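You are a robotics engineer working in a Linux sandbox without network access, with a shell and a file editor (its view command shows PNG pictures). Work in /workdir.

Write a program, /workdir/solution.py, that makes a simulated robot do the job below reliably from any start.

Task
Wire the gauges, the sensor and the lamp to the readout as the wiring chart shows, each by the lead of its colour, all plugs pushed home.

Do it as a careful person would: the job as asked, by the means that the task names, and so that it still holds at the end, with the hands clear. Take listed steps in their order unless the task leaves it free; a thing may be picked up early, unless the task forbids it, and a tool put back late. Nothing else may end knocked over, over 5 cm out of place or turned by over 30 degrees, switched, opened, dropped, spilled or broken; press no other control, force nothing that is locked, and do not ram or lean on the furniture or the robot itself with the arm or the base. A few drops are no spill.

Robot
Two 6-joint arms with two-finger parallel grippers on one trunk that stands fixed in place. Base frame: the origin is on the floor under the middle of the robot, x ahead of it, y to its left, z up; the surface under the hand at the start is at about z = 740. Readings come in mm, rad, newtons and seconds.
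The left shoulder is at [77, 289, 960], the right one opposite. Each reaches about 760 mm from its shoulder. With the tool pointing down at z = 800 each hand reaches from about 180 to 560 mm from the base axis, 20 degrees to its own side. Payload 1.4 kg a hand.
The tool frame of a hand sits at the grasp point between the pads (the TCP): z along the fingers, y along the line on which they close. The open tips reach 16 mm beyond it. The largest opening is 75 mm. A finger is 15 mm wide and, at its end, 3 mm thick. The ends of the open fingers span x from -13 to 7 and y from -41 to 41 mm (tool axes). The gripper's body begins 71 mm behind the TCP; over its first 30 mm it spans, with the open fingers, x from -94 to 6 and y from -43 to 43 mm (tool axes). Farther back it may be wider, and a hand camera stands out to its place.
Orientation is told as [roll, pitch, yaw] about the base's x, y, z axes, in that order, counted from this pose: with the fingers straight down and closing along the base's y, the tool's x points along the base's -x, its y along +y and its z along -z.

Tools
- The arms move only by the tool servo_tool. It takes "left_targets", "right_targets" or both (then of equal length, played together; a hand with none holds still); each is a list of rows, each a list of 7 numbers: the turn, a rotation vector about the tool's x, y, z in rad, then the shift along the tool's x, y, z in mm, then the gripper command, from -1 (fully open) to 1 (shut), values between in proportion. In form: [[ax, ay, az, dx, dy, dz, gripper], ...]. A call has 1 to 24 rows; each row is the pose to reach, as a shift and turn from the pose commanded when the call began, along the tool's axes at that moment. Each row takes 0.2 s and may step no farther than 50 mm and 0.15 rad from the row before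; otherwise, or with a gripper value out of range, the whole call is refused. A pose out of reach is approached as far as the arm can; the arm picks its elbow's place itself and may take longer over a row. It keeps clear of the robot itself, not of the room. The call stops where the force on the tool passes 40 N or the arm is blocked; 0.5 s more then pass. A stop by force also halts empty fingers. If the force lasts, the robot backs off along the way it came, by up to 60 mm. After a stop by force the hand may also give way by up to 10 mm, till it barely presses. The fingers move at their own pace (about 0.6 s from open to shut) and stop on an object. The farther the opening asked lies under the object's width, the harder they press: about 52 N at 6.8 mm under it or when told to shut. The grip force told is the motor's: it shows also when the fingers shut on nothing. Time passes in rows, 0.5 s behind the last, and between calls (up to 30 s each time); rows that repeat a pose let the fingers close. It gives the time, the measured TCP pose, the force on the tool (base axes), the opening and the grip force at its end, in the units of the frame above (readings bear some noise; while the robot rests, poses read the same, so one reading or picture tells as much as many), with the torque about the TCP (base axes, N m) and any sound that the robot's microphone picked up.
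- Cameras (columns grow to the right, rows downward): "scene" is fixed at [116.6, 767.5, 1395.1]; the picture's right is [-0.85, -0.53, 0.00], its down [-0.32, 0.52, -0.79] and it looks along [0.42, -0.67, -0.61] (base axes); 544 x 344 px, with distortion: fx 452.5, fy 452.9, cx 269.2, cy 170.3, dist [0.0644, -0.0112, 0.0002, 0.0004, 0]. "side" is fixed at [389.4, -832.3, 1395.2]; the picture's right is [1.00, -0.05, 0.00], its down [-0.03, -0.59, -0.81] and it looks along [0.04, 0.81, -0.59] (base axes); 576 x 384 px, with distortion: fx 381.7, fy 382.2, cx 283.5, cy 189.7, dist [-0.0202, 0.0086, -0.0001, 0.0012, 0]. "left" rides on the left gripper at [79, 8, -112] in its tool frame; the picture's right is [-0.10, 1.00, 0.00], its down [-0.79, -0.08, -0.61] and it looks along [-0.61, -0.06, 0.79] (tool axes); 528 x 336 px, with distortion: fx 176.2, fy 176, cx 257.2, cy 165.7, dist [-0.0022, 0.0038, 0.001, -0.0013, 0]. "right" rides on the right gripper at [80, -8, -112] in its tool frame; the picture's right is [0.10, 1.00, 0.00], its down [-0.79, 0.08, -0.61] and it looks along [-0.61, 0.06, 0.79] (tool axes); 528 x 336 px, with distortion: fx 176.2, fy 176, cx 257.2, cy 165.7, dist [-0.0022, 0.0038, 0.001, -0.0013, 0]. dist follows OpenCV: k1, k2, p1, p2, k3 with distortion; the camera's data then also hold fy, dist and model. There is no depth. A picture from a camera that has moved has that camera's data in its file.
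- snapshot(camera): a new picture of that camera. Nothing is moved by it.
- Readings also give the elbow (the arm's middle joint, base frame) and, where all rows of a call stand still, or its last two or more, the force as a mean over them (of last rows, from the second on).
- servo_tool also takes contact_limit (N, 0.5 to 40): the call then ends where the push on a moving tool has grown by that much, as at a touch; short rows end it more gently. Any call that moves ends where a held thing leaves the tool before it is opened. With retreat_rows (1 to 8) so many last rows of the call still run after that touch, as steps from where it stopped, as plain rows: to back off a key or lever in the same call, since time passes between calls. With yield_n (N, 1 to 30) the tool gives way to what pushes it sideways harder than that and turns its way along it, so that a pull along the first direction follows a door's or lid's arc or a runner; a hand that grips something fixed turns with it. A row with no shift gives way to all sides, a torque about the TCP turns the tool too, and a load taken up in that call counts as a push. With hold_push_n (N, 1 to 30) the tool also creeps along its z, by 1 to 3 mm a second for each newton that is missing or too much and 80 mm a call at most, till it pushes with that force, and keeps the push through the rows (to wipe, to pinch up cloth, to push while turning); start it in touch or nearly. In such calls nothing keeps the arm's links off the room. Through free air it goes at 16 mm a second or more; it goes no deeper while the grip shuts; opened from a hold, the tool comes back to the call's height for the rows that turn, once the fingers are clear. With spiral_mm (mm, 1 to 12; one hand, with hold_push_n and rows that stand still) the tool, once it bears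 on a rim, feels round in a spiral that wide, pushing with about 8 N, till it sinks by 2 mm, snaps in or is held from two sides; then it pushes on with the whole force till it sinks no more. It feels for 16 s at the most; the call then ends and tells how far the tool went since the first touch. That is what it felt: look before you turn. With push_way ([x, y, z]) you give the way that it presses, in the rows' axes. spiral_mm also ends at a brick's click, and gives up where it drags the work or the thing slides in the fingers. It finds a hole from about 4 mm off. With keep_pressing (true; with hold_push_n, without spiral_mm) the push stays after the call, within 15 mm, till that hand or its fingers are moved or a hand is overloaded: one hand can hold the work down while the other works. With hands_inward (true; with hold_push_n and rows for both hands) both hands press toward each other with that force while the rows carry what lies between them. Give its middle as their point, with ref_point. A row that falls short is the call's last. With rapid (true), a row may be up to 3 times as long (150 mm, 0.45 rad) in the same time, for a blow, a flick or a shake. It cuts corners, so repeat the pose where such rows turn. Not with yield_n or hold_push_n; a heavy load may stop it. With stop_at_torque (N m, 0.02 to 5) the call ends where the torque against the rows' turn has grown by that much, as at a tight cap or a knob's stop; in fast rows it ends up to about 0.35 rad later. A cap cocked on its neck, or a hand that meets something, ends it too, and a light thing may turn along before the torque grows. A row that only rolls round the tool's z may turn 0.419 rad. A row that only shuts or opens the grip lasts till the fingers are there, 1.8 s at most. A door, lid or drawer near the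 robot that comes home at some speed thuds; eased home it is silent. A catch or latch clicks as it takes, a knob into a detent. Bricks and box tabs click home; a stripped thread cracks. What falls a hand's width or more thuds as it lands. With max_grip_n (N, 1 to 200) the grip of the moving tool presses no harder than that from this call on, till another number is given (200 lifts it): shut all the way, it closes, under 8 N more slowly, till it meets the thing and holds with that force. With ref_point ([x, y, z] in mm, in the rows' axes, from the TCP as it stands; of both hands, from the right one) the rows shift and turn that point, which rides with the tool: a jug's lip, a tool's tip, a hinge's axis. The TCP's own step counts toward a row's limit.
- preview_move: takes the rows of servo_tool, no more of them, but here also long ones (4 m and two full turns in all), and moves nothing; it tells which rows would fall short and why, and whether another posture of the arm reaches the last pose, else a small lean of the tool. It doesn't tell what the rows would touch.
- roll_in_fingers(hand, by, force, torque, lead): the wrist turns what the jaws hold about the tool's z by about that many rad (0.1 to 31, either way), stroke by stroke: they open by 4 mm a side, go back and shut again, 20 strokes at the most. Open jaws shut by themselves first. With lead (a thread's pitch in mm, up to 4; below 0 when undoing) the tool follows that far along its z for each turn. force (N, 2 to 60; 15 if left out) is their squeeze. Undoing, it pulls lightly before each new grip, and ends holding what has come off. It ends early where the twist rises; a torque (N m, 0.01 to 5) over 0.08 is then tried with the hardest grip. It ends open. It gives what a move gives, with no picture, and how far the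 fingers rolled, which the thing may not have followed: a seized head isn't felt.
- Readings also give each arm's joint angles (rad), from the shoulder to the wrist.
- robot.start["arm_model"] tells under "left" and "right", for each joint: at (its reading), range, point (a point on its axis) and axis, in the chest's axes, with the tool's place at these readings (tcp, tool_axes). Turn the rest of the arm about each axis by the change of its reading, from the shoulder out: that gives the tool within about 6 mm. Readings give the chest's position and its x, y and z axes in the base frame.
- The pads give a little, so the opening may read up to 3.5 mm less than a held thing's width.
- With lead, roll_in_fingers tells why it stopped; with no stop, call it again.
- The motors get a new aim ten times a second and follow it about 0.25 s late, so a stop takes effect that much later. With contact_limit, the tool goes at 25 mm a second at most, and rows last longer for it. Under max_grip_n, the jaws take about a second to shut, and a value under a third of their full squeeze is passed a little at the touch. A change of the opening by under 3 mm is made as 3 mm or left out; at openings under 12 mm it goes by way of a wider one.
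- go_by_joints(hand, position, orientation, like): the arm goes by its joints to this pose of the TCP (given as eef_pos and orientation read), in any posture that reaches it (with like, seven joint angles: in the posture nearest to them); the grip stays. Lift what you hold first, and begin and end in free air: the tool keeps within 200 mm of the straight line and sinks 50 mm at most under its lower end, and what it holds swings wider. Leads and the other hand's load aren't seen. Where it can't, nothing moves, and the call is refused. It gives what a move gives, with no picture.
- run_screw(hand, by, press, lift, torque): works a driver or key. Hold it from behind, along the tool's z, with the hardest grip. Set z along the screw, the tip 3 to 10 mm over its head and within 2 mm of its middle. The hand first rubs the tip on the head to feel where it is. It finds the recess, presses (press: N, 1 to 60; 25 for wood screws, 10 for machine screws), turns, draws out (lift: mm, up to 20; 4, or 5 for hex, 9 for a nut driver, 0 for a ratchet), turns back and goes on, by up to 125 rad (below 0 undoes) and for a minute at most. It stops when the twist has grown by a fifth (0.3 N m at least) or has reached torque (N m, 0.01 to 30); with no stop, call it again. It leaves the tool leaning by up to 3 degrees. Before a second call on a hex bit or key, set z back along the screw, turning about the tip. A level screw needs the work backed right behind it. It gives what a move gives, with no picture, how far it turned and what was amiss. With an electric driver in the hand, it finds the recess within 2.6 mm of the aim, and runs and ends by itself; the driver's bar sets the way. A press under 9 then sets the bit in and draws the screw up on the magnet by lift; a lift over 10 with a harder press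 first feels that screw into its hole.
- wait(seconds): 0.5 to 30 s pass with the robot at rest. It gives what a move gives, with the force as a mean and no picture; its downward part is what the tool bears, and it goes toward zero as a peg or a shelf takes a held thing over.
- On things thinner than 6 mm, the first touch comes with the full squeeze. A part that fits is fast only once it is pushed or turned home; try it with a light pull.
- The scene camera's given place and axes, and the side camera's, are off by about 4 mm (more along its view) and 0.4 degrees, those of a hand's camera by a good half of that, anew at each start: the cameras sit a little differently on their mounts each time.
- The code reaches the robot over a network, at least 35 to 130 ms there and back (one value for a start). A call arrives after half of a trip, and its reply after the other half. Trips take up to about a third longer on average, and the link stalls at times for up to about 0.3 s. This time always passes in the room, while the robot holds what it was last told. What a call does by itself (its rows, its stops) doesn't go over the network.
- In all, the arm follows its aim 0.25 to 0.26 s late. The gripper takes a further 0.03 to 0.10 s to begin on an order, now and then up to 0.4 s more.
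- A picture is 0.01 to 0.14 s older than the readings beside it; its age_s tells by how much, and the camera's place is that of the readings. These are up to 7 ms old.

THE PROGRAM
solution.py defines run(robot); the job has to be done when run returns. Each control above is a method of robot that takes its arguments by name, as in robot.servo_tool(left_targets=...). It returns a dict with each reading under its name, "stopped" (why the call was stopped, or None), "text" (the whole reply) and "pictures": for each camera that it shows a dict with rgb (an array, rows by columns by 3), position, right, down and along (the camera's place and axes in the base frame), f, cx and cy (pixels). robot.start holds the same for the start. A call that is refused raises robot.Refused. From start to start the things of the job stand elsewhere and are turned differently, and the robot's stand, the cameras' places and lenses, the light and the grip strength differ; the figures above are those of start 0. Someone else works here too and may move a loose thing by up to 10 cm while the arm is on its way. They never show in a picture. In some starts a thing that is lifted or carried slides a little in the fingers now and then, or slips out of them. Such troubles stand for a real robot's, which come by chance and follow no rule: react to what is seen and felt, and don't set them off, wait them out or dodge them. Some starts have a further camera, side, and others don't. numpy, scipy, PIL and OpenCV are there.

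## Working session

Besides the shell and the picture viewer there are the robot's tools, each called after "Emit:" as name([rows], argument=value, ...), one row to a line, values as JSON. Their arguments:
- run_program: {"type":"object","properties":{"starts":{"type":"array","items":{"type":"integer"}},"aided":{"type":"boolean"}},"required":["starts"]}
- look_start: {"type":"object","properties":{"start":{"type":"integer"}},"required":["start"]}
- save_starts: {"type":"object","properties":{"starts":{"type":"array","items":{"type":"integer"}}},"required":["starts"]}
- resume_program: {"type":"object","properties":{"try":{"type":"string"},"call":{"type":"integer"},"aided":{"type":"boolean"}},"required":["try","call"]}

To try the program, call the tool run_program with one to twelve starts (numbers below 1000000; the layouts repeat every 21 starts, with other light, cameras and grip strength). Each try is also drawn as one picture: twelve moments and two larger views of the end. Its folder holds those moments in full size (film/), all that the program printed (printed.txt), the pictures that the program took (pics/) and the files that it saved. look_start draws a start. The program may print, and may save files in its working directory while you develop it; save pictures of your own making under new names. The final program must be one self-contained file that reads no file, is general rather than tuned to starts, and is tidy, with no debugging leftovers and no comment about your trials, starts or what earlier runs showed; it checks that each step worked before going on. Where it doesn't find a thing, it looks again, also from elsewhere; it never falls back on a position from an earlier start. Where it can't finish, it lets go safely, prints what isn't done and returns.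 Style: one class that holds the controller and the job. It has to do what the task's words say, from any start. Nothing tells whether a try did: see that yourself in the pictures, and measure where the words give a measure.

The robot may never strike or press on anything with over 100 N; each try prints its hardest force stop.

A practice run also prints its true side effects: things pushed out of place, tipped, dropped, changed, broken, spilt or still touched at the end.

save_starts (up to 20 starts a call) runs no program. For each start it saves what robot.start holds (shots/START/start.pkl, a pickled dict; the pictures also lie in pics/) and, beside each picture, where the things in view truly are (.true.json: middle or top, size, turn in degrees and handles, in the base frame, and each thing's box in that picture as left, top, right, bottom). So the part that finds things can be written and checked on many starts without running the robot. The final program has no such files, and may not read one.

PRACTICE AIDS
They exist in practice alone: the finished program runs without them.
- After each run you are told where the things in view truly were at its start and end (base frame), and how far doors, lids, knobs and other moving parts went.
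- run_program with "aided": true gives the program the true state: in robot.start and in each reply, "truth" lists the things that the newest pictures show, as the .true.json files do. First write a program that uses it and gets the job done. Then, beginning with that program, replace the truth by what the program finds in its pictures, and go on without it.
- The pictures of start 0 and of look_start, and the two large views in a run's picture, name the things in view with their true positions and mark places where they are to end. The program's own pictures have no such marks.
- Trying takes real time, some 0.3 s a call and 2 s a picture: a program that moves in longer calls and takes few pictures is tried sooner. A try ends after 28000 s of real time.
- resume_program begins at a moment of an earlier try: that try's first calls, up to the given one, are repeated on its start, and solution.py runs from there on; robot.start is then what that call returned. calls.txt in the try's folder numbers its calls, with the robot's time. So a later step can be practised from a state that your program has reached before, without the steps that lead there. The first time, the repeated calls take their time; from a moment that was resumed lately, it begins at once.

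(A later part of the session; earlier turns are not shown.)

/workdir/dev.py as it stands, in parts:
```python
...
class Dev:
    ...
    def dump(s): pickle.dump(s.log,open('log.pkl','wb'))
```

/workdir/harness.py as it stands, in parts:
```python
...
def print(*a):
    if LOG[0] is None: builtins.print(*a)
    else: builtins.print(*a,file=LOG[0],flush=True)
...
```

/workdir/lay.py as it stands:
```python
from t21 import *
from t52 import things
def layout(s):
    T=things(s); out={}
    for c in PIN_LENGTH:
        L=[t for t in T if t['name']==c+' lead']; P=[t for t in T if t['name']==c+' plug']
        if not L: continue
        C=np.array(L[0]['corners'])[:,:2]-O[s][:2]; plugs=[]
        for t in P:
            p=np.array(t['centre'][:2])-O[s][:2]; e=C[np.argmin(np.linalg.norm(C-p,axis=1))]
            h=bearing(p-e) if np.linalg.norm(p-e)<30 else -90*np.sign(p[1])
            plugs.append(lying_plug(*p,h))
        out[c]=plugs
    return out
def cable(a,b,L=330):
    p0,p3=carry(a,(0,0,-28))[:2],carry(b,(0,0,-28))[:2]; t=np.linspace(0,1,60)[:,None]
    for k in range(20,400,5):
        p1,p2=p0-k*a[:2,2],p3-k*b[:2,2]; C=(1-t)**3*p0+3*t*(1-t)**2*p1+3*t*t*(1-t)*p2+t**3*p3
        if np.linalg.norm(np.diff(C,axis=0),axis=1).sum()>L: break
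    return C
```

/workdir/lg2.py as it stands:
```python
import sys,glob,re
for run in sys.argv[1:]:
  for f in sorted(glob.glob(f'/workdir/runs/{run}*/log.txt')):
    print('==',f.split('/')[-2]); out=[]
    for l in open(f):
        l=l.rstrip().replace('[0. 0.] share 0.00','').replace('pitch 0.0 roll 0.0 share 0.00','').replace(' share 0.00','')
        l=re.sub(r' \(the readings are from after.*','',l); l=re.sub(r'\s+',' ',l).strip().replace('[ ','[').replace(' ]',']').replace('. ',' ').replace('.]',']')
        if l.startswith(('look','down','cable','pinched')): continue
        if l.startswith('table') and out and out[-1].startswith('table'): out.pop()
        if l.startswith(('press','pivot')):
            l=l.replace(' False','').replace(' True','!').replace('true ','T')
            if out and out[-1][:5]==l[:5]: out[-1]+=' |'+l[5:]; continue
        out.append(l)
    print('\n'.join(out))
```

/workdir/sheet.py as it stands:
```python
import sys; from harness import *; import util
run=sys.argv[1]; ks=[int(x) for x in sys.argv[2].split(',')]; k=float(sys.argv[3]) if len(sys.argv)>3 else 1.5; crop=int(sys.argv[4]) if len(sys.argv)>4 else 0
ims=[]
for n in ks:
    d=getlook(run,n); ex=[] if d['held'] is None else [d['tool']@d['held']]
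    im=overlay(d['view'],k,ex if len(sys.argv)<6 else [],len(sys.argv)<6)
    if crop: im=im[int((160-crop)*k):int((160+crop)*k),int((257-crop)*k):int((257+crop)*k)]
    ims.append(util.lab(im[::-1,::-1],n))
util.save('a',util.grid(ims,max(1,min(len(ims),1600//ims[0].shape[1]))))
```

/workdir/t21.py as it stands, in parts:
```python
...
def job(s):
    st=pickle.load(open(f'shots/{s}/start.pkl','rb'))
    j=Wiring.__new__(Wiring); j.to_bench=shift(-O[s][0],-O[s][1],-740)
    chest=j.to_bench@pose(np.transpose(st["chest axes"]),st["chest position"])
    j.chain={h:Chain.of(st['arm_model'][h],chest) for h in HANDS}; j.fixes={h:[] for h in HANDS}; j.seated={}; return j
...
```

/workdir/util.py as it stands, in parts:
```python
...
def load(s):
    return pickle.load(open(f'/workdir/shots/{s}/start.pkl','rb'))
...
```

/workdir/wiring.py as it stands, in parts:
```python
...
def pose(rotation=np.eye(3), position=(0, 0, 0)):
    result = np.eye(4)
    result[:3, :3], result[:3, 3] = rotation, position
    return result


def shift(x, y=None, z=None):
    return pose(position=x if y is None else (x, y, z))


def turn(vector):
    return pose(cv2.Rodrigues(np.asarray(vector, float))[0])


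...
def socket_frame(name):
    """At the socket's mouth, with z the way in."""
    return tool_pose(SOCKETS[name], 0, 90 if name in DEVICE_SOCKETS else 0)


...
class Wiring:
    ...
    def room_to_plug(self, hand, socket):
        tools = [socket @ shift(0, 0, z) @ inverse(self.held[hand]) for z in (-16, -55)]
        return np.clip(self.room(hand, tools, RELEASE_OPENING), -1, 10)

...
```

```bash
cd /workdir; python lg2.py 035_start9 | grep -vE "^(check|grip|MARK|press)" | cut -c1-170
```

```text
== 035_start9
survey 3 0.93 [62 260] h-99;
PICK [62 260] h-99 (35, 0) t 15.5
held 7 True w 15.0 [-5 17.5] a-56 T-e [-1 -0.2 -1.7] tilt 90/89
landing [70 340]
socket micrometer heading -0 lean 0
lined True [-5.3 16.8] a-57 T-e [0.5 0.5 -0.7] tilt 88/90
SOUND 51 heard: snap
WATCH 54 micrometer [-1 0 0] 89 ['connect', 'wire_lead', 'wire']
DONE micrometer t 82.9
survey 10 0.95 [22 276] h66;
PICK [22 276] h66 (25, 0) t 87.2
held 14 True w 15.0 [-6.8 17] a-65 T-e [0 -1.9 -1.8] tilt 91/89
REST [70 195] h15
PICK [70 195] h15 (47, 0) t 114.6
Trying again: there is no room round the red plug.
PICK [82 198] h28 (25, 0) t 118.1
held 20 True w 15.0 [-6 16.2] a-65 T-e [-0.1 0.1 -2.1] tilt 88/89
REST [95 270] h44
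PICK [95 270] h44 (47, 0) t 142.8
held 25 True w 15.0 [-3.2 17.9] a-44 T-e [0.4 -1.3 -2.5] tilt 90/89
socket 3 heading 60 lean 0
lined True [-1.9 14.1] a-43 T-e [2 -0.3 2.1] tilt 1/0
SOUND 139 heard: snap
WATCH 142 3 [-0 0 1] 1 ['connect', 'wire_lead', 'wire']
DONE 3 t 192.4
survey 28 0.97 [-33 277] h-117; 0.96 [27 234] h-123;
PICK [-33 277] h-117 (5, 0) t 197.3
STOP 160 stopped in row 1 (left hand): the force on the tool passed its limit at 40 N
held 32 True w 15.0 [-8.7 12.2] a-85 T-e [0.8 -0.4 1.5] tilt 90/90
REST [70 295] h4
landing [90 500]
PICK [70 295] h4 (40, 0) t 237.8
held 37 True w 15.0 [-2.4 16.1] a-49 T-e [-0.1 -0.4 0.3] tilt 90/88
landing [90 475]
socket height gauge heading -0 lean 0
lined True [-2.9 15.3] a-54 T-e [0 1.7 -0.3] tilt 88/89
socket height gauge heading -0 lean 0
lined True [-2.7 15.7] a-54 T-e [0.1 -0.1 -0.7] tilt 89/90
SOUND 290 heard: snap
WATCH 293 height gauge [-1 0 0] 89 ['connect', 'wire_lead', 'wire']
DONE height gauge t 365.7
survey 42 0.92 [86 409] h51;
PICK [86 409] h51 (47, 0) t 369.6
held 46 True w 15.0 [-3.6 17.8] a-45 T-e [1.8 -1.8 -0.8] tilt 90/88
socket 2 heading 75 lean 0
lined True [-2.5 15.4] a-44 T-e [-0.6 -0.2 2.7] tilt 1/0
SOUND 336 heard: snap
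WATCH 339 2 [-0 0 1] 1 ['connect', 'wire_lead', 'wire']
DONE 2 t 421.6
survey 49
survey 50 0.88 [378 -260] h60; 0.65 [305 -231] h54;
PICK [378 -260] h60 (45, -25) t 434.9
held 54 True w 15.0 [-2.3 16.1] a-46 T-e [0.9 0.7 2.6] tilt 90/88
REST [220 -320] h1
landing [110 -490]
PICK [220 -320] h1 (40, 0) t 473.8
held 59 True w 15.0 [-5.5 16.9] a-50 T-e [-0.8 -0.5 -2.4] tilt 83/83
landing [110 -460]
socket sensor heading -0 lean 0
lined True [-5.2 15.3] a-48 T-e [0.7 -2 0.5] tilt 90/90
SOUND 413 heard: snap
WATCH 416 sensor [0 0 0] 91 ['connect', 'wire_lead', 'wire']
DONE sensor t 531.6
survey 62 0.79 [113 -132] h174;
PINCH [113 -132] h174 at [78 -150] h30 (20, 0)
WATCH 434 sensor [-5 0 -1] 77 ['glide', 'lift', 'pinch', 'fetch']
held 64 w 2.4
REST [195 -395] h-54
SOUND 435 heard: pop
WATCH 435 sensor [24 9 -32] 83 ['travel', 'put_down', 'fetch', 'connect', 'wire_lead']
WATCH 436 sensor [26 8 -31] 90 ['travel', 'put_down', 'fetch', 'connect', 'wire_lead']
WATCH 437 sensor [26 10 -28] 90 ['glide', 'put_down', 'fetch', 'connect', 'wire_lead']
WATCH 440 sensor [26 11 -22] 90 ['glide', 'put_down', 'fetch', 'connect', 'wire_lead']
survey 66 0.90 [126 -139] h84; 0.63 [216 -433] h-78;
PICK [216 -433] h-78 (25, 0) t 568.6
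held 70 False w 20.4 [-5.5 18.9] a-65 T-e [-1.4 -0.2 -4.5] tilt 89/89
REST [220 -345] h-17
WATCH 463 sensor [26 10 -32] 90 ['travel', 'put_down', 'fetch', 'connect', 'wire_lead']
WATCH 466 sensor [23 7 -22] 90 ['glide', 'put_down', 'fetch', 'connect', 'wire_lead']
WATCH 467 sensor [25 -13 2] 88 ['grip', 'let_go', 'put_down', 'fetch']
PICK [220 -345] h-17 (47, 0) t 597.3
held 75 True w 15.0 [-6.5 16.7] a-44 T-e [1.1 -1.6 8] tilt 64/81
socket TRIG heading -65 lean 0
lined True [-12.5 18.4] a-41 T-e [3.5 -0.2 3.3] tilt 14/1
socket TRIG heading -45 lean 0
lined True [-12.9 18.6] a-41 T-e [4.2 -0.1 3.2] tilt 14/1
Trying again: the black plug did not go home.
REST [45 -170] h29
PICK [45 -170] h29 (47, 0) t 762.7
held 84 True w 15.0 [-4.8 17.7] a-44 T-e [-0.5 0.5 -1.3] tilt 82/82
REST [95 -420] h-91
WATCH 662 sensor [26 33 -35] 90 ['travel', 'put_down', 'fetch', 'connect', 'wire_lead']
PICK [95 -420] h-91 (47, 0) t 791.5
held 89 False w 20.7 [-1.3 18] a-51 T-e [-1 1.1 -2.8] tilt 97/82
REST [220 -395] h-39
PICK [220 -395] h-39 (47, 0) t 815.7
held 94 False w 21.0 [-1.2 18.9] a-43 T-e [-0.5 -0.5 -3.4] tilt 90/90
REST [120 -345] h-63
PICK [120 -345] h-63 (47, 0) t 842.6
Trying again: the black plug is not where it was.
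survey 97 0.86 [56 -187] h138; 0.78 [81 -382] h-81;
PICK [81 -382] h-81 (47, 0) t 850.1
held 101 True w 15.3 [-4.5 18.8] a-43 T-e [-0.7 3.3 7.6] tilt 76/90
socket TRIG heading -65 lean 0
lined True [-12.2 19.7] a-39 T-e [2.7 0.8 3.2] tilt 10/0
socket TRIG heading -45 lean 0
lined True [-12.9 20.4] a-38 T-e [2.5 0.5 3.4] tilt 8/0
SOUND 895 heard: snap
WATCH 898 TRIG [-2 -2 0] 7 ['connect', 'wire_lead', 'wire']
DONE TRIG t 1020.8
survey 106 0.93 [82 -319] h81;
PICK [82 -319] h81 (40, 0) t 1025.1
held 110 True w 15.0 [-2.2 18.7] a-49 T-e [-1.2 -1.9 -1.6] tilt 90/90
landing [110 -385]
socket ring gauge heading -0 lean 0
WATCH 923 TRIG [-0 -1 0] 3 ['travel', 'approach', 'insert', 'connect', 'wire_lead']
lined True [-3.3 16.3] a-52 T-e [2.1 -1.6 1.5] tilt 90/90
SOUND 944 heard: snap
WATCH 947 ring gauge [0 0 0] 90 ['connect', 'wire_lead', 'wire']
DONE ring gauge t 1090.9
survey 113 0.89 [111 -279] h-60;
PICK [111 -279] h-60 (47, 0) t 1095.5
TIME LIMIT
```

```bash
cd /workdir; python - <<'EOF'
import pickle,numpy as np
O=pickle.load(open('O.pkl','rb')); O[10]=np.array([352.,-70.]+list(O[10][2:])); pickle.dump(O,open('O.pkl','wb'))
EOF
grep -h "grip w" runs/035_start10/log.txt | tr -d '\n' | sed 's/  grip w//g'; echo; grep -h "grip w" runs/035_start9/log.txt | tr -d '\n' | sed 's/  grip w//g'; python sheet.py 035_start10 60,61,62,63,68,70,75,77,86,88,111,113 1.6 120
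```

```text
 15.1 15.3 15.3 15.3 15.3 2.7 15.1 15.1 15.1 21.1 21.1 21.1 21.1 20.7 20.6 20.9 21.0 20.7 20.3 15.1 15.1 20.6 20.3 15.1 15.0 15.1
 15.0 15.0 15.0 15.0 15.0 15.0 15.0 15.0 15.0 2.4 21.0 20.4 15.0 15.0 20.7 20.7 21.0 21.0 15.3 15.0
```

View /workdir/v/a.png

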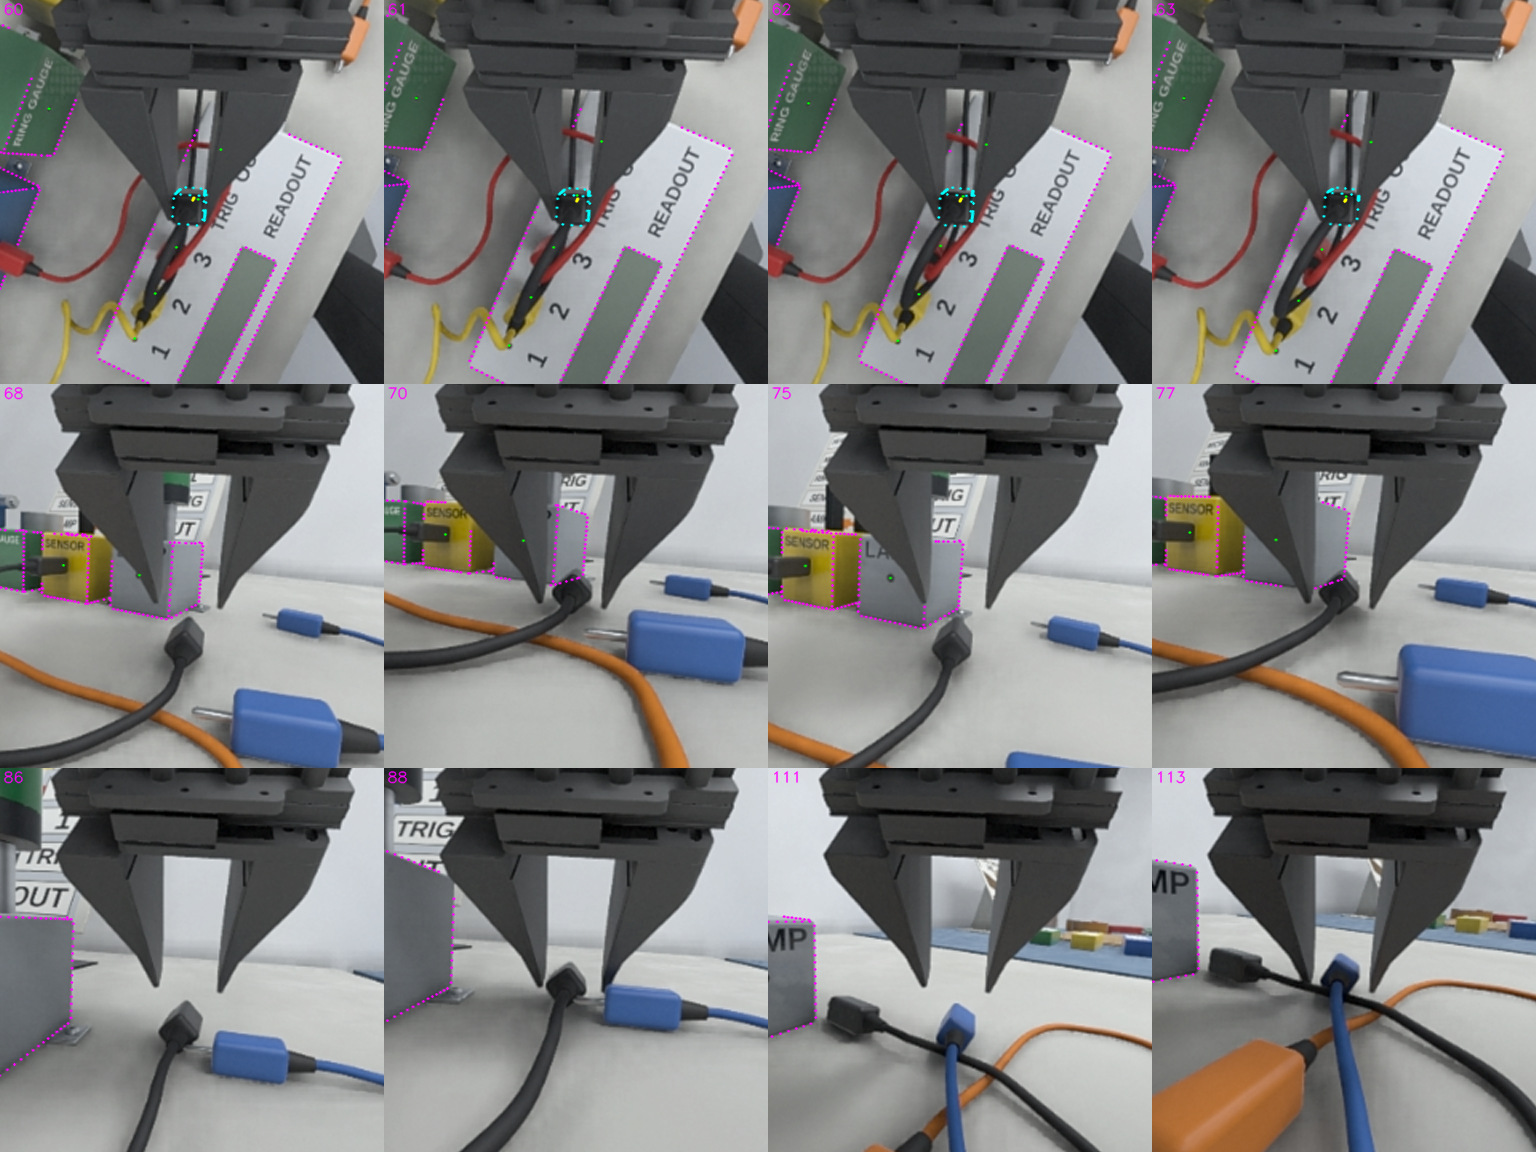

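```bash
cd /workdir; awk '/socket TRIG/{f=1} /did not go home/{if(f) exit} f' runs/035_start10/log.txt | grep -E "press|lined|check|socket" | cut -c1-110 | head -28; echo; awk '/socket TRIG/{f=1} /did not go home/{if(f) exit} f' runs/035_start9/log.txt | grep -E "press|lined|check|socket" | cut -c1-110 | head -14;  echo; awk '/socket height/{f=1} /DONE/{if(f) exit} f' runs/035_start9/log.txt | grep -E "press|lined|check|socket" | cut -c1-110 | head -24
```

```text
  socket TRIG heading -70 lean 0
  check 60 clear 4.1 w 15.1 [-4.6 17.7] a-41 T-e [ 4.4  3.9 -3.1] tilt 2/0
  check 61 clear 3.9 w 15.1 [-4.6 17.7] a-41 T-e [ 4.7  3.3 -3. ] tilt 2/0
  press 6 [-0.7  8.8  5.2] F [-1. -1. -8.] False true [ 3. 12.  2.] 4
  lined True [-1.7 13.3] a-41 T-e [4.8 3.  2.4] tilt 4/0
  press 6 [-0.2  0.7 -0.3] F [-1.  0. -8.] False true [5. 4. 1.] 4
  press 6 [ 3.7  1.3 -0.3] F [-1. -1. -8.] False true [8. 4. 1.] 4
  press 6 [-2.8  0.   2.1] F [-0. -0. -7.] False true [2. 3. 4.] 4
  press 10 [-2.5  0.5  4.1] F [ -2.   1. -12.] False true [3. 3. 6.] 3
  press 14 [-2.3 -0.   4.9] F [ -1.  -0. -16.] False true [2. 3. 7.] 4
  press 18 [-2.1  0.2  5.6] F [ -0.  -1. -19.] False true [2. 3. 8.] 4
  press 22 [-2.5 -0.1  6.2] F [  2.   1. -21.] False true [3. 3. 8.] 4
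  press 26 [-0.9 -0.1  5.8] F [ -1.  -0. -26.] False true [3. 3. 8.] 3
  press 30 [-0.9 -2.   6.7] F [  1.   1. -30.] False true [3. 3. 8.] 3
  press 6 [-2.5  0.1  5.8] F [-2.  0. -9.] False true [2. 4. 8.] 4
  press -5 [ 2.   0.3 -7.1] F [-1.  1.  1.] False true [ 8.  4. -4.] 6
  socket TRIG heading -70 lean 0
  check 62 clear 3.9 w 15.0 [-2.1 13. ] a-40 T-e [5.2 3.4 2. ] tilt 3/1
  check 63 clear 3.5 w 15.0 [-2.1 13. ] a-39 T-e [4.8 3.7 2. ] tilt 2/1
  press 6 [-0.9  9.   0. ] F [-1. -0. -7.] False true [ 5. 12.  1.] 2
  lined True [-2.1 13. ] a-39 T-e [6.  3.5 2.4] tilt 2/0
  press 6 [-1.4  0.1  2.6] F [-2. -1. -8.] False true [4. 4. 4.] 1
  press 10 [-3.5  0.6  4.6] F [ 2.  0. -9.] False true [4. 4. 6.] 0
  press 14 [-3.   0.5  5.4] F [ -1.   1. -12.] False true [4. 4. 7.] 0
  press 18 [-1.8  0.4  6.1] F [  1.   0. -16.] False true [4. 4. 8.] 1
  press 22 [-0.7  0.   6.2] F [  0.  -0. -21.] False true [4. 4. 8.] 1
  press 26 [-1.1  0.2  6.3] F [  1.  -0. -24.] False true [4. 4. 8.] 1
  press 30 [ 0.7 -2.6  7. ] F [ -0.   1. -29.] False true [4. 4. 8.] 1

  socket TRIG heading -65 lean 0
  check 76 clear 3.6 w 15.0 [-9.8 14.5] a-40 T-e [ 3.7 -0.1  7.6] tilt 16/4
  check 77 clear 3.4 w 15.0 [-9.8 14.5] a-41 T-e [4.3 0.  7.8] tilt 13/0
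  press 6 [ 1.7  8.6 -4.7] F [ -4.   0. -11.] False true [ 4. 10.  2.] 15
  lined True [-12.5  18.4] a-41 T-e [ 3.5 -0.2  3.3] tilt 14/1
  press 6 [ 0.1 -0.4 -0.4] F [ 1. -0. -6.] False true [ 4. -0.  2.] 14
  press 6 [ 4.3  0.8 -0.1] F [ -5.   0. -10.] False true [7. 1. 2.] 14
  press 6 [-3.6 -0.6 -0.7] F [ 0. -0. -7.] False true [ 1. -0.  2.] 13
  press 6 [ 2.1  1.9 -0.3] F [-1. -1. -8.] False true [5. 3. 2.] 14
  press 6 [-0.8 -3.3 -0.5] F [-1. -0. -7.] False true [ 3. -3.  2.] 14
  press 6 [-2.1  2.7 -0.4] F [-2.  0. -6.] False true [3. 4. 2.] 14
  press 6 [ 2.6 -2.4 -0.5] F [-2. -1. -7.] False true [ 5. -2.  2.] 14
  press 6 [ 7.  -0.4 -0.4] F [-2. -0. -6.] False true [10.  0.  2.] 14
  press 6 [-5.7 -0.5 -0.6] F [-0. -1. -6.] False true [-2.  0.  2.] 14

  socket height gauge heading -0 lean 0
  check 38 clear 8.9 w 15.0 [-2.9 15.7] a-54 T-e [ 0.2 -0.6 -0.4] tilt 95/84
  check 39 clear 10.5 w 15.0 [-3.1 15.6] a-54 T-e [-0.2 -0.5 -1.4] tilt 89/90
  press 6 [1.  8.7 0.3] F [ 1.  1. -6.] False true [1. 8. 0.] 89
  lined True [-2.9 15.3] a-54 T-e [ 0.   1.7 -0.3] tilt 88/89
  press 6 [1.8 1.6 0.6] F [ -7.   1. -10.] False true [1. 0. 1.] 89
  press 6 [4.8 1.  0.2] F [-1.  0. -8.] False true [4. 0. 0.] 88
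  press 6 [-2.8  0.8 -0.1] F [ 2. -1. -4.] False true [-3.  1.  0.] 89
  press 6 [ 1.4  3.8 -0. ] F [ 1.  0. -6.] False true [1. 3. 0.] 89
  press 6 [-1.7  0.3  0.4] F [ 2.  1. -3.] False true [-2. -1.  1.] 89
  press 6 [-1.9  2.9 -0.2] F [ 3. -1. -3.] False true [-1.  2.  0.] 89
  press 6 [ 3.7 -0.3  0. ] F [ 1. -0. -4.] False true [ 3. -2.  0.] 88
  press 6 [ 8.2  1.2 -0.1] F [ 0.  1. -6.] False true [7. 0. 0.] 88
  press 6 [-5.9  1.5 -0.1] F [ 2. -1. -4.] False true [-6.  0.  0.] 89
  socket height gauge heading -0 lean 0
  check 40 clear 10.2 w 15.0 [-2.8 15.4] a-54 T-e [-0.3  0.4 -0.5] tilt 89/90
  check 41 clear 10.4 w 15.0 [-2.6 15.6] a-54 T-e [-0.4 -0.2 -0.8] tilt 89/90
  press 6 [-0.3  9.3 -0.1] F [ 1.  1. -6.] False true [-1.  8.  0.] 89
  lined True [-2.7 15.7] a-54 T-e [ 0.1 -0.1 -0.7] tilt 89/90
  press 6 [-0.4  1.3  4.9] F [ 5. -1. -2.] False true [-1.  0.  5.] 89
  press 10 [0.4 1.5 7. ] F [ 9. -1. -5.] False true [-1.  0.  7.] 89
  press 14 [1.3 1.6 8. ] F [ 7.  0. -8.] False true [0. 0. 9.] 89
  press 18 [1.6 1.9 8.4] F [15. -1. -9.] False true [-1.  0. 10.] 89
  press 22 [ 2.   1.9 12.8] F [ 17.  -0. -10.] True true [ 0.  0. 14.] 90
```

View /workdir/runs/035_start10/film.png

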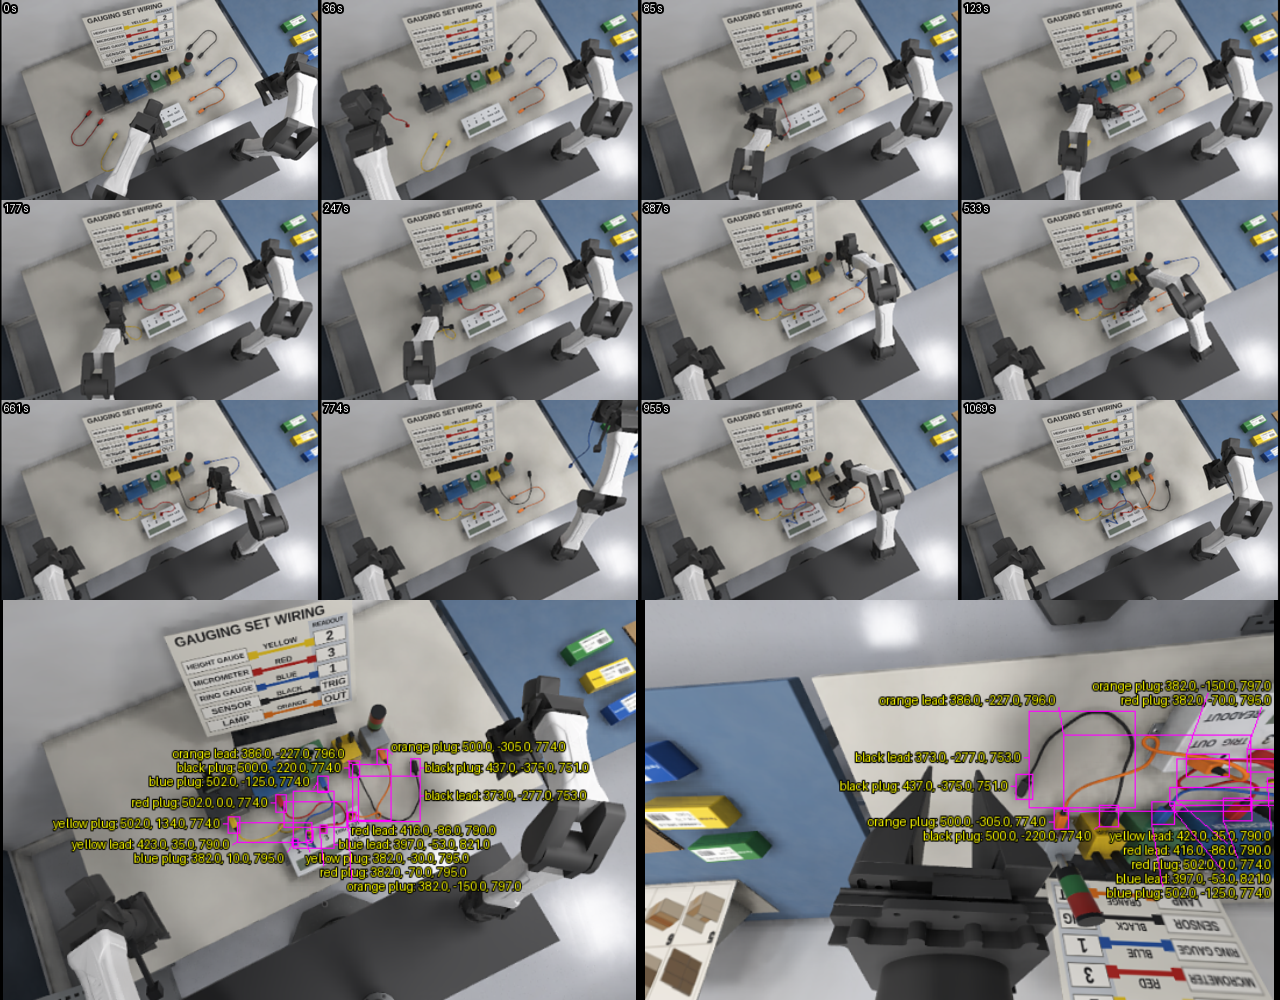

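```bash
cd /workdir; cat > t62.py <<'EOF'
from lay import *
def rng(j,hand,name,colour,seated):
    j.seated={k:'x' for k in seated}; j.colour=colour; j.held={hand:shift(-3,0,15)@turn([0,np.radians(-43),0])}
    hs=np.arange(-200,111,5); r=[j.room_to_plug(hand,shift(SOCKETS[name])@turn([0,0,np.radians(SIDE[hand]*h)])@pose(socket_frame(name)[:3,:3])) for h in hs]
    ok=np.array(r)>2; out=[]; 
    for k in range(len(hs)):
        if ok[k] and (k==0 or not ok[k-1]): a=hs[k]
        if ok[k] and (k==len(hs)-1 or not ok[k+1]): out.append(f'{a}..{hs[k]}')
    return ' '.join(out)
D=list(DEVICE_SOCKETS)
for n in (0,1,3,6,9,12,16,18,19):
    j=job(n); print(n,O[n][:2].round())
    print('   L2:',rng(j,'left','2','red',D),'| L3 after 2:',rng(j,'left','3','red',D+['2']),'| L3 after 2,T:',rng(j,'left','3','red',D+['2','TRIG']),'| L2 after 3:',rng(j,'left','2','red',D+['3']))
    print('   OUT:',rng(j,'right','OUT','red',D),'| T after OUT:',rng(j,'right','TRIG','red',D+['OUT']),'| T after OUT,3:',rng(j,'right','TRIG','red',D+['OUT','3']),'| OUT after T:',rng(j,'right','OUT','red',D+['TRIG','3']),'| 1:',rng(j,'right','1','red',D+['TRIG','3','2']))
EOF
python t62.py
```

```text
0 [352.  30.]
   L2: -165..-115 50..50 60..95 | L3 after 2: -165..-120 | L3 after 2,T: -165..-165 | L2 after 3: -165..-165 50..50 60..95
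   OUT: -165..-120 70..90 | T after OUT: -170..-125 | T after OUT,3: -170..-165 | OUT after T: -165..-165 70..90 | 1: -175..-155
1 [ 352. -120.]
   L2: -175..-145 50..75 | L3 after 2: -175..-155 | L3 after 2,T: -175..-165 | L2 after 3: -175..-165 50..75
   OUT: -150..-80 70..110 | T after OUT: -155..-90 | T after OUT,3:  | OUT after T: 70..110 | 1: -165..-120
3 [405. -70.]
   L2: -165..-140 55..85 | L3 after 2: -170..-145 | L3 after 2,T: -170..-165 | L2 after 3: -165..-165 55..85
   OUT: -150..-100 70..105 | T after OUT: -155..-110 | T after OUT,3:  | OUT after T: 70..105 | 1: -165..-135
6 [407. -18.]
   L2: -160..-125 55..90 | L3 after 2: -165..-135 | L3 after 2,T: -165..-165 | L2 after 3: 55..90
   OUT: -155..-110 70..100 | T after OUT: -160..-120 | T after OUT,3:  | OUT after T: 70..100 | 1: -165..-145
9 [302.  30.]
   L2: -170..-110 50..50 60..90 | L3 after 2: -170..-120 | L3 after 2,T: -170..-165 | L2 after 3: -170..-165 50..50 60..90
   OUT: -170..-115 70..90 | T after OUT: -170..-125 | T after OUT,3: -170..-165 | OUT after T: -170..-165 70..90 | 1: -170..-150
12 [352.  80.]
   L2: -160..-100 60..100 | L3 after 2: -165..-110 | L3 after 2,T: -165..-165 | L2 after 3: 60..100
   OUT: -170..-130 55..55 70..85 | T after OUT: -170..-135 | T after OUT,3: -170..-165 | OUT after T: -170..-165 55..55 70..85 | 1: -175..-165
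16 [407. -33.]
   L2: -165..-130 55..85 | L3 after 2: -165..-140 | L3 after 2,T: -165..-165 | L2 after 3: -165..-165 55..85
   OUT: -155..-110 70..100 | T after OUT: -155..-115 | T after OUT,3:  | OUT after T: 70..100 | 1: -165..-140
18 [371.  62.]
   L2: -160..-105 60..100 | L3 after 2: -160..-115 | L3 after 2,T:  | L2 after 3: 60..100
   OUT: -165..-125 70..85 | T after OUT: -170..-135 | T after OUT,3: -170..-165 | OUT after T: -165..-165 70..85 | 1: -175..-160
19 [ 304. -124.]
   L2: -180..-145 45..70 | L3 after 2: -180..-155 | L3 after 2,T: -180..-165 | L2 after 3: -180..-165 45..70
   OUT: -155..-70 65..110 | T after OUT: -160..-85 | T after OUT,3:  | OUT after T: 65..110 | 1: -175..-115
```

```bash
cd /workdir; grep -B9 -A3 "STOP 160" runs/035_start9/log.txt | cut -c1-150; sed -n 150,163p runs/035_start9/calls.txt | tr '\n' ';'; python sheet.py 035_start9 29,31,32,62,66,71,74,75 1.2
```

```text
DONE 3 t 192.4
MARK fetch144 call 144 t 192.4 look 27
  look 28 left call 147 backing 224 corr [-0.4 -0.9 -0.1] [ 0.  -0.1 -0.1] 
  survey 28 0.97 [-33. 277.] h-117; 0.96 [ 27. 234.] h-123;
  PICK [-33. 277.] h-117 (5, 0) t 197.3
  look 29 left call 150 backing 135 corr [-0.2  1.6  2. ] [ 0.   0.2 -0.1] 
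  look 30 left call 153 backing 103 corr [-0.7  1.9  0.3] [-0.   0.   0.2] 
  look 31 left call 156 backing 93 corr [-0.7 -0.   0.6] [-0.   0.  -0.1] 
  look 32 left call 159 backing 78 corr [0.  0.4 0.8] [ 0.  -0.  -0.1] 
   STOP 160 stopped in row 1 (left hand): the force on the tool passed its limit at 40 N (the readings are from after the stop); the commanded pose is
  grip w 15.0
  held 32 True w 15.0 [-8.7 12.2] a-85 T-e [ 0.8 -0.4  1.5] tilt 90/90
  REST [ 70. 295.] h4
150 205.6 s snapshot;151 208.2 s servo_tool;152 209.2 s wait;153 209.3 s snapshot;154 211.1 s servo_tool;155 212.1 s wait;156 212.2 s snapshot;157 213.9 s servo_tool;158 215.0 s wait;159 215.1 s snapshot;160 216.7 s servo_tool;161 217.8 s servo_tool;162 223.7 s servo_tool;163 226.7 s servo_tool;
```

View /workdir/v/a.png

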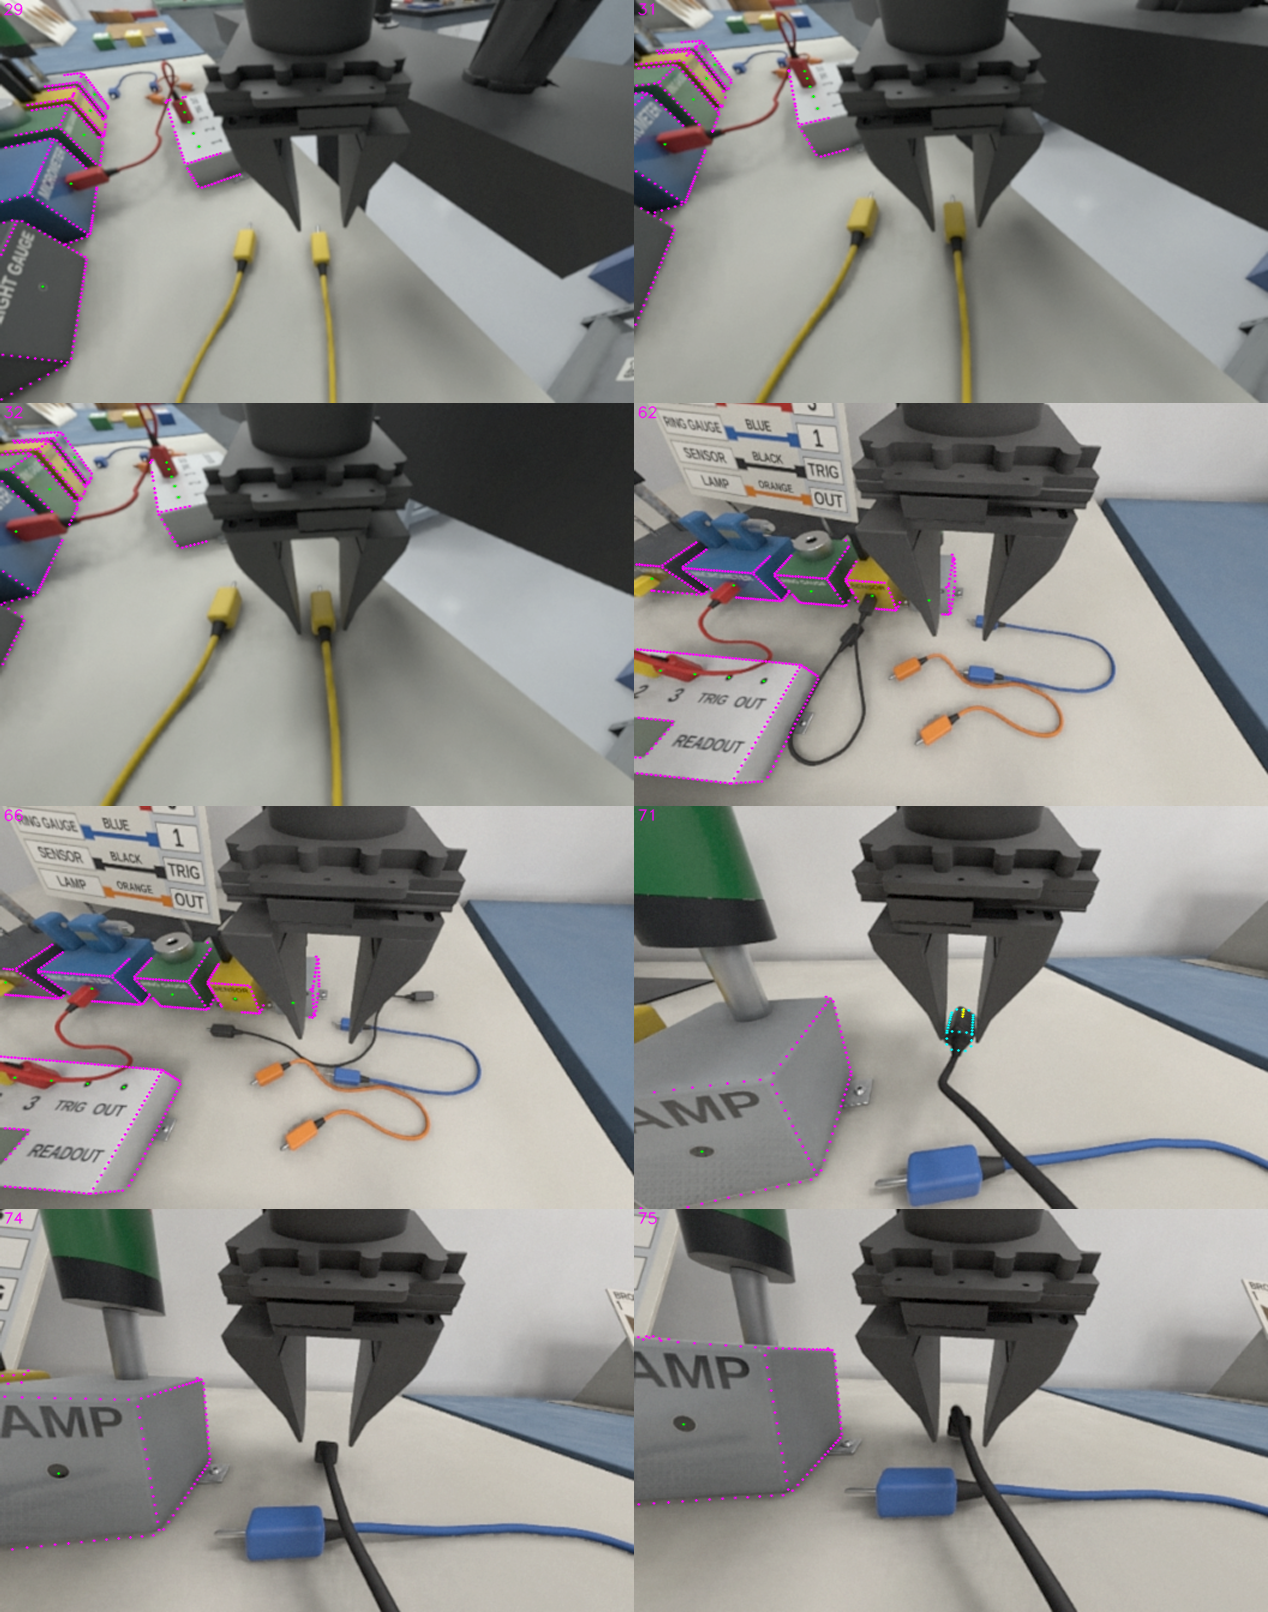

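```bash
cd /workdir; cat > t63.py <<'EOF'
import sys; from harness import *
run=sys.argv[1]
for k in eval(sys.argv[2]):
    d=pickle.load(open(glob.glob(f'runs/{run}*/look_{k:03d}.pkl')[0],'rb'))
    print(k,'t',d['reading']['t'],'tool',d['tool'][:3,3].round(),[(t[1].round(),t[2],t[3]) for t in d['truth'] if t[0].startswith(d['colour'])])
EOF
python t63.py 035_start9 "range(55,64)"; python t63.py 035_start10 "range(21,32)";  python t63.py 035_start10 "range(52,56)"; python t63.py 035_start10 "range(64,67)"; ls runs/035_start9/film | head -20; python sheet.py 035_start10 22,24,29,30,31,55,64,65,66 1 0 x
```

```text
55 t 470.1 tool [ 208. -323.   49.] [(array([ 220., -323.,   39.]), 166.0, 88), (array([  55., -461.,   11.]), 156.0, 90)]
56 t 476.5 tool [ 206. -319.   86.] [(array([ 206., -328.,   10.]), -164.0, 83), (array([  50., -441.,   10.]), 146.0, 90)]
57 t 479.9 tool [ 197. -333.   46.] [(array([ 206., -328.,   10.]), -164.0, 83), (array([  50., -441.,   10.]), 146.0, 90)]
58 t 482.8 tool [ 197. -331.   36.] [(array([ 206., -328.,   10.]), -164.0, 83), (array([  50., -441.,   10.]), 146.0, 90)]
59 t 485.5 tool [ 196. -329.   20.] [(array([ 206., -328.,   10.]), -164.0, 83), (array([  50., -441.,   10.]), 146.0, 90)]
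60 t 504.4 tool [  95. -149.   44.] [(array([ 107., -149.,   35.]), -154.0, 89), (array([  88., -153.,    8.]), -179.0, 90)]
61 t 507.3 tool [ 110. -150.   43.] [(array([ 123., -151.,   34.]), 17.0, 91), (array([  88., -152.,    8.]), 174.0, 90)]
62 t 535.5 tool [  49. -291.  163.] [(array([ 148., -150.,   34.]), -24.0, 91), (array([ 111., -131.,    8.]), 174.0, 90)]
63 t 541.3 tool [  69. -157.   84.] [(array([ 148., -150.,   34.]), -24.0, 91), (array([ 111., -131.,    8.]), 174.0, 90)]
21 t 148.0 tool [ 31. 274.  19.] [(array([ 41., 268.,   8.]), 33.0, 90), (array([-23., 220.,   8.]), -59.0, 90)]
22 t 166.3 tool [ 94. 204.  48.] [(array([110., 209.,  37.]), -176.0, 92), (array([ 70., 265.,   8.]), -17.0, 90)]
23 t 168.9 tool [107. 205.  46.] [(array([123., 210.,  34.]), 46.0, 90), (array([ 70., 265.,   8.]), -21.0, 90)]
24 t 200.9 tool [ 50. 290. 161.] [(array([152., 210.,  34.]), -3.0, 89), (array([ 82., 268.,   8.]), -6.0, 90)]
25 t 207.8 tool [ 77. 247.  85.] [(array([152., 210.,  34.]), -3.0, 89), (array([ 82., 268.,   8.]), -6.0, 90)]
26 t 210.7 tool [ 77. 248.  49.] [(array([152., 210.,  34.]), -3.0, 89), (array([ 82., 268.,   8.]), -6.0, 90)]
27 t 213.2 tool [ 79. 250.  36.] [(array([152., 210.,  34.]), -3.0, 89), (array([ 82., 268.,   8.]), -6.0, 90)]
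28 t 215.8 tool [ 78. 251.  20.] [(array([152., 210.,  34.]), -3.0, 89), (array([ 82., 268.,   8.]), -6.0, 90)]
29 t 223.6 tool [ 63. 387.  54.] [(array([152., 210.,  34.]), -31.0, 89), (array([ 74., 400.,  42.]), -165.0, 91)]
30 t 230.8 tool [ 60. 383.  84.] [(array([152., 210.,  34.]), -41.0, 90), (array([ 68., 326.,   8.]), 48.0, 90)]
31 t 235.5 tool [ 50. 290. 159.] [(array([152., 210.,  34.]), -41.0, 90), (array([ 68., 326.,   8.]), 48.0, 90)]
52 t 391.0 tool [ 246. -343.   18.] [(array([ 162., -505.,   12.]), 127.0, 87), (array([ 253., -341.,    8.]), -155.0, 90)]
53 t 406.9 tool [  96. -151.   45.] [(array([  80., -246.,    9.]), -176.0, 86), (array([ 105., -146.,   34.]), 180.0, 89)]
54 t 409.8 tool [ 112. -151.   47.] [(array([  79., -246.,    9.]), -175.0, 87), (array([ 121., -146.,   36.]), 180.0, 89)]
55 t 439.6 tool [  46. -289.  161.] [(array([  78., -247.,    9.]), -172.0, 87), (array([ 150., -145.,   35.]), 165.0, 88)]
64 t 572.1 tool [ 111. -360.   46.] [(array([ 120., -364.,   37.]), 126.0, 85), (array([ 150., -145.,   34.]), 171.0, 89)]
65 t 578.8 tool [ 110. -359.   84.] [(array([ 103., -302.,   11.]), 109.0, 90), (array([ 150., -145.,   34.]), 170.0, 89)]
66 t 583.8 tool [  50. -290.  160.] [(array([ 103., -302.,   11.]), 109.0, 90), (array([ 150., -145.,   34.]), 170.0, 89)]
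00_0s.png
01_41s.png
02_92s.png
03_131s.png
04_182s.png
05_260s.png
06_398s.png
07_549s.png
08_675s.png
09_789s.png
10_973s.png
11_1101s.png
```

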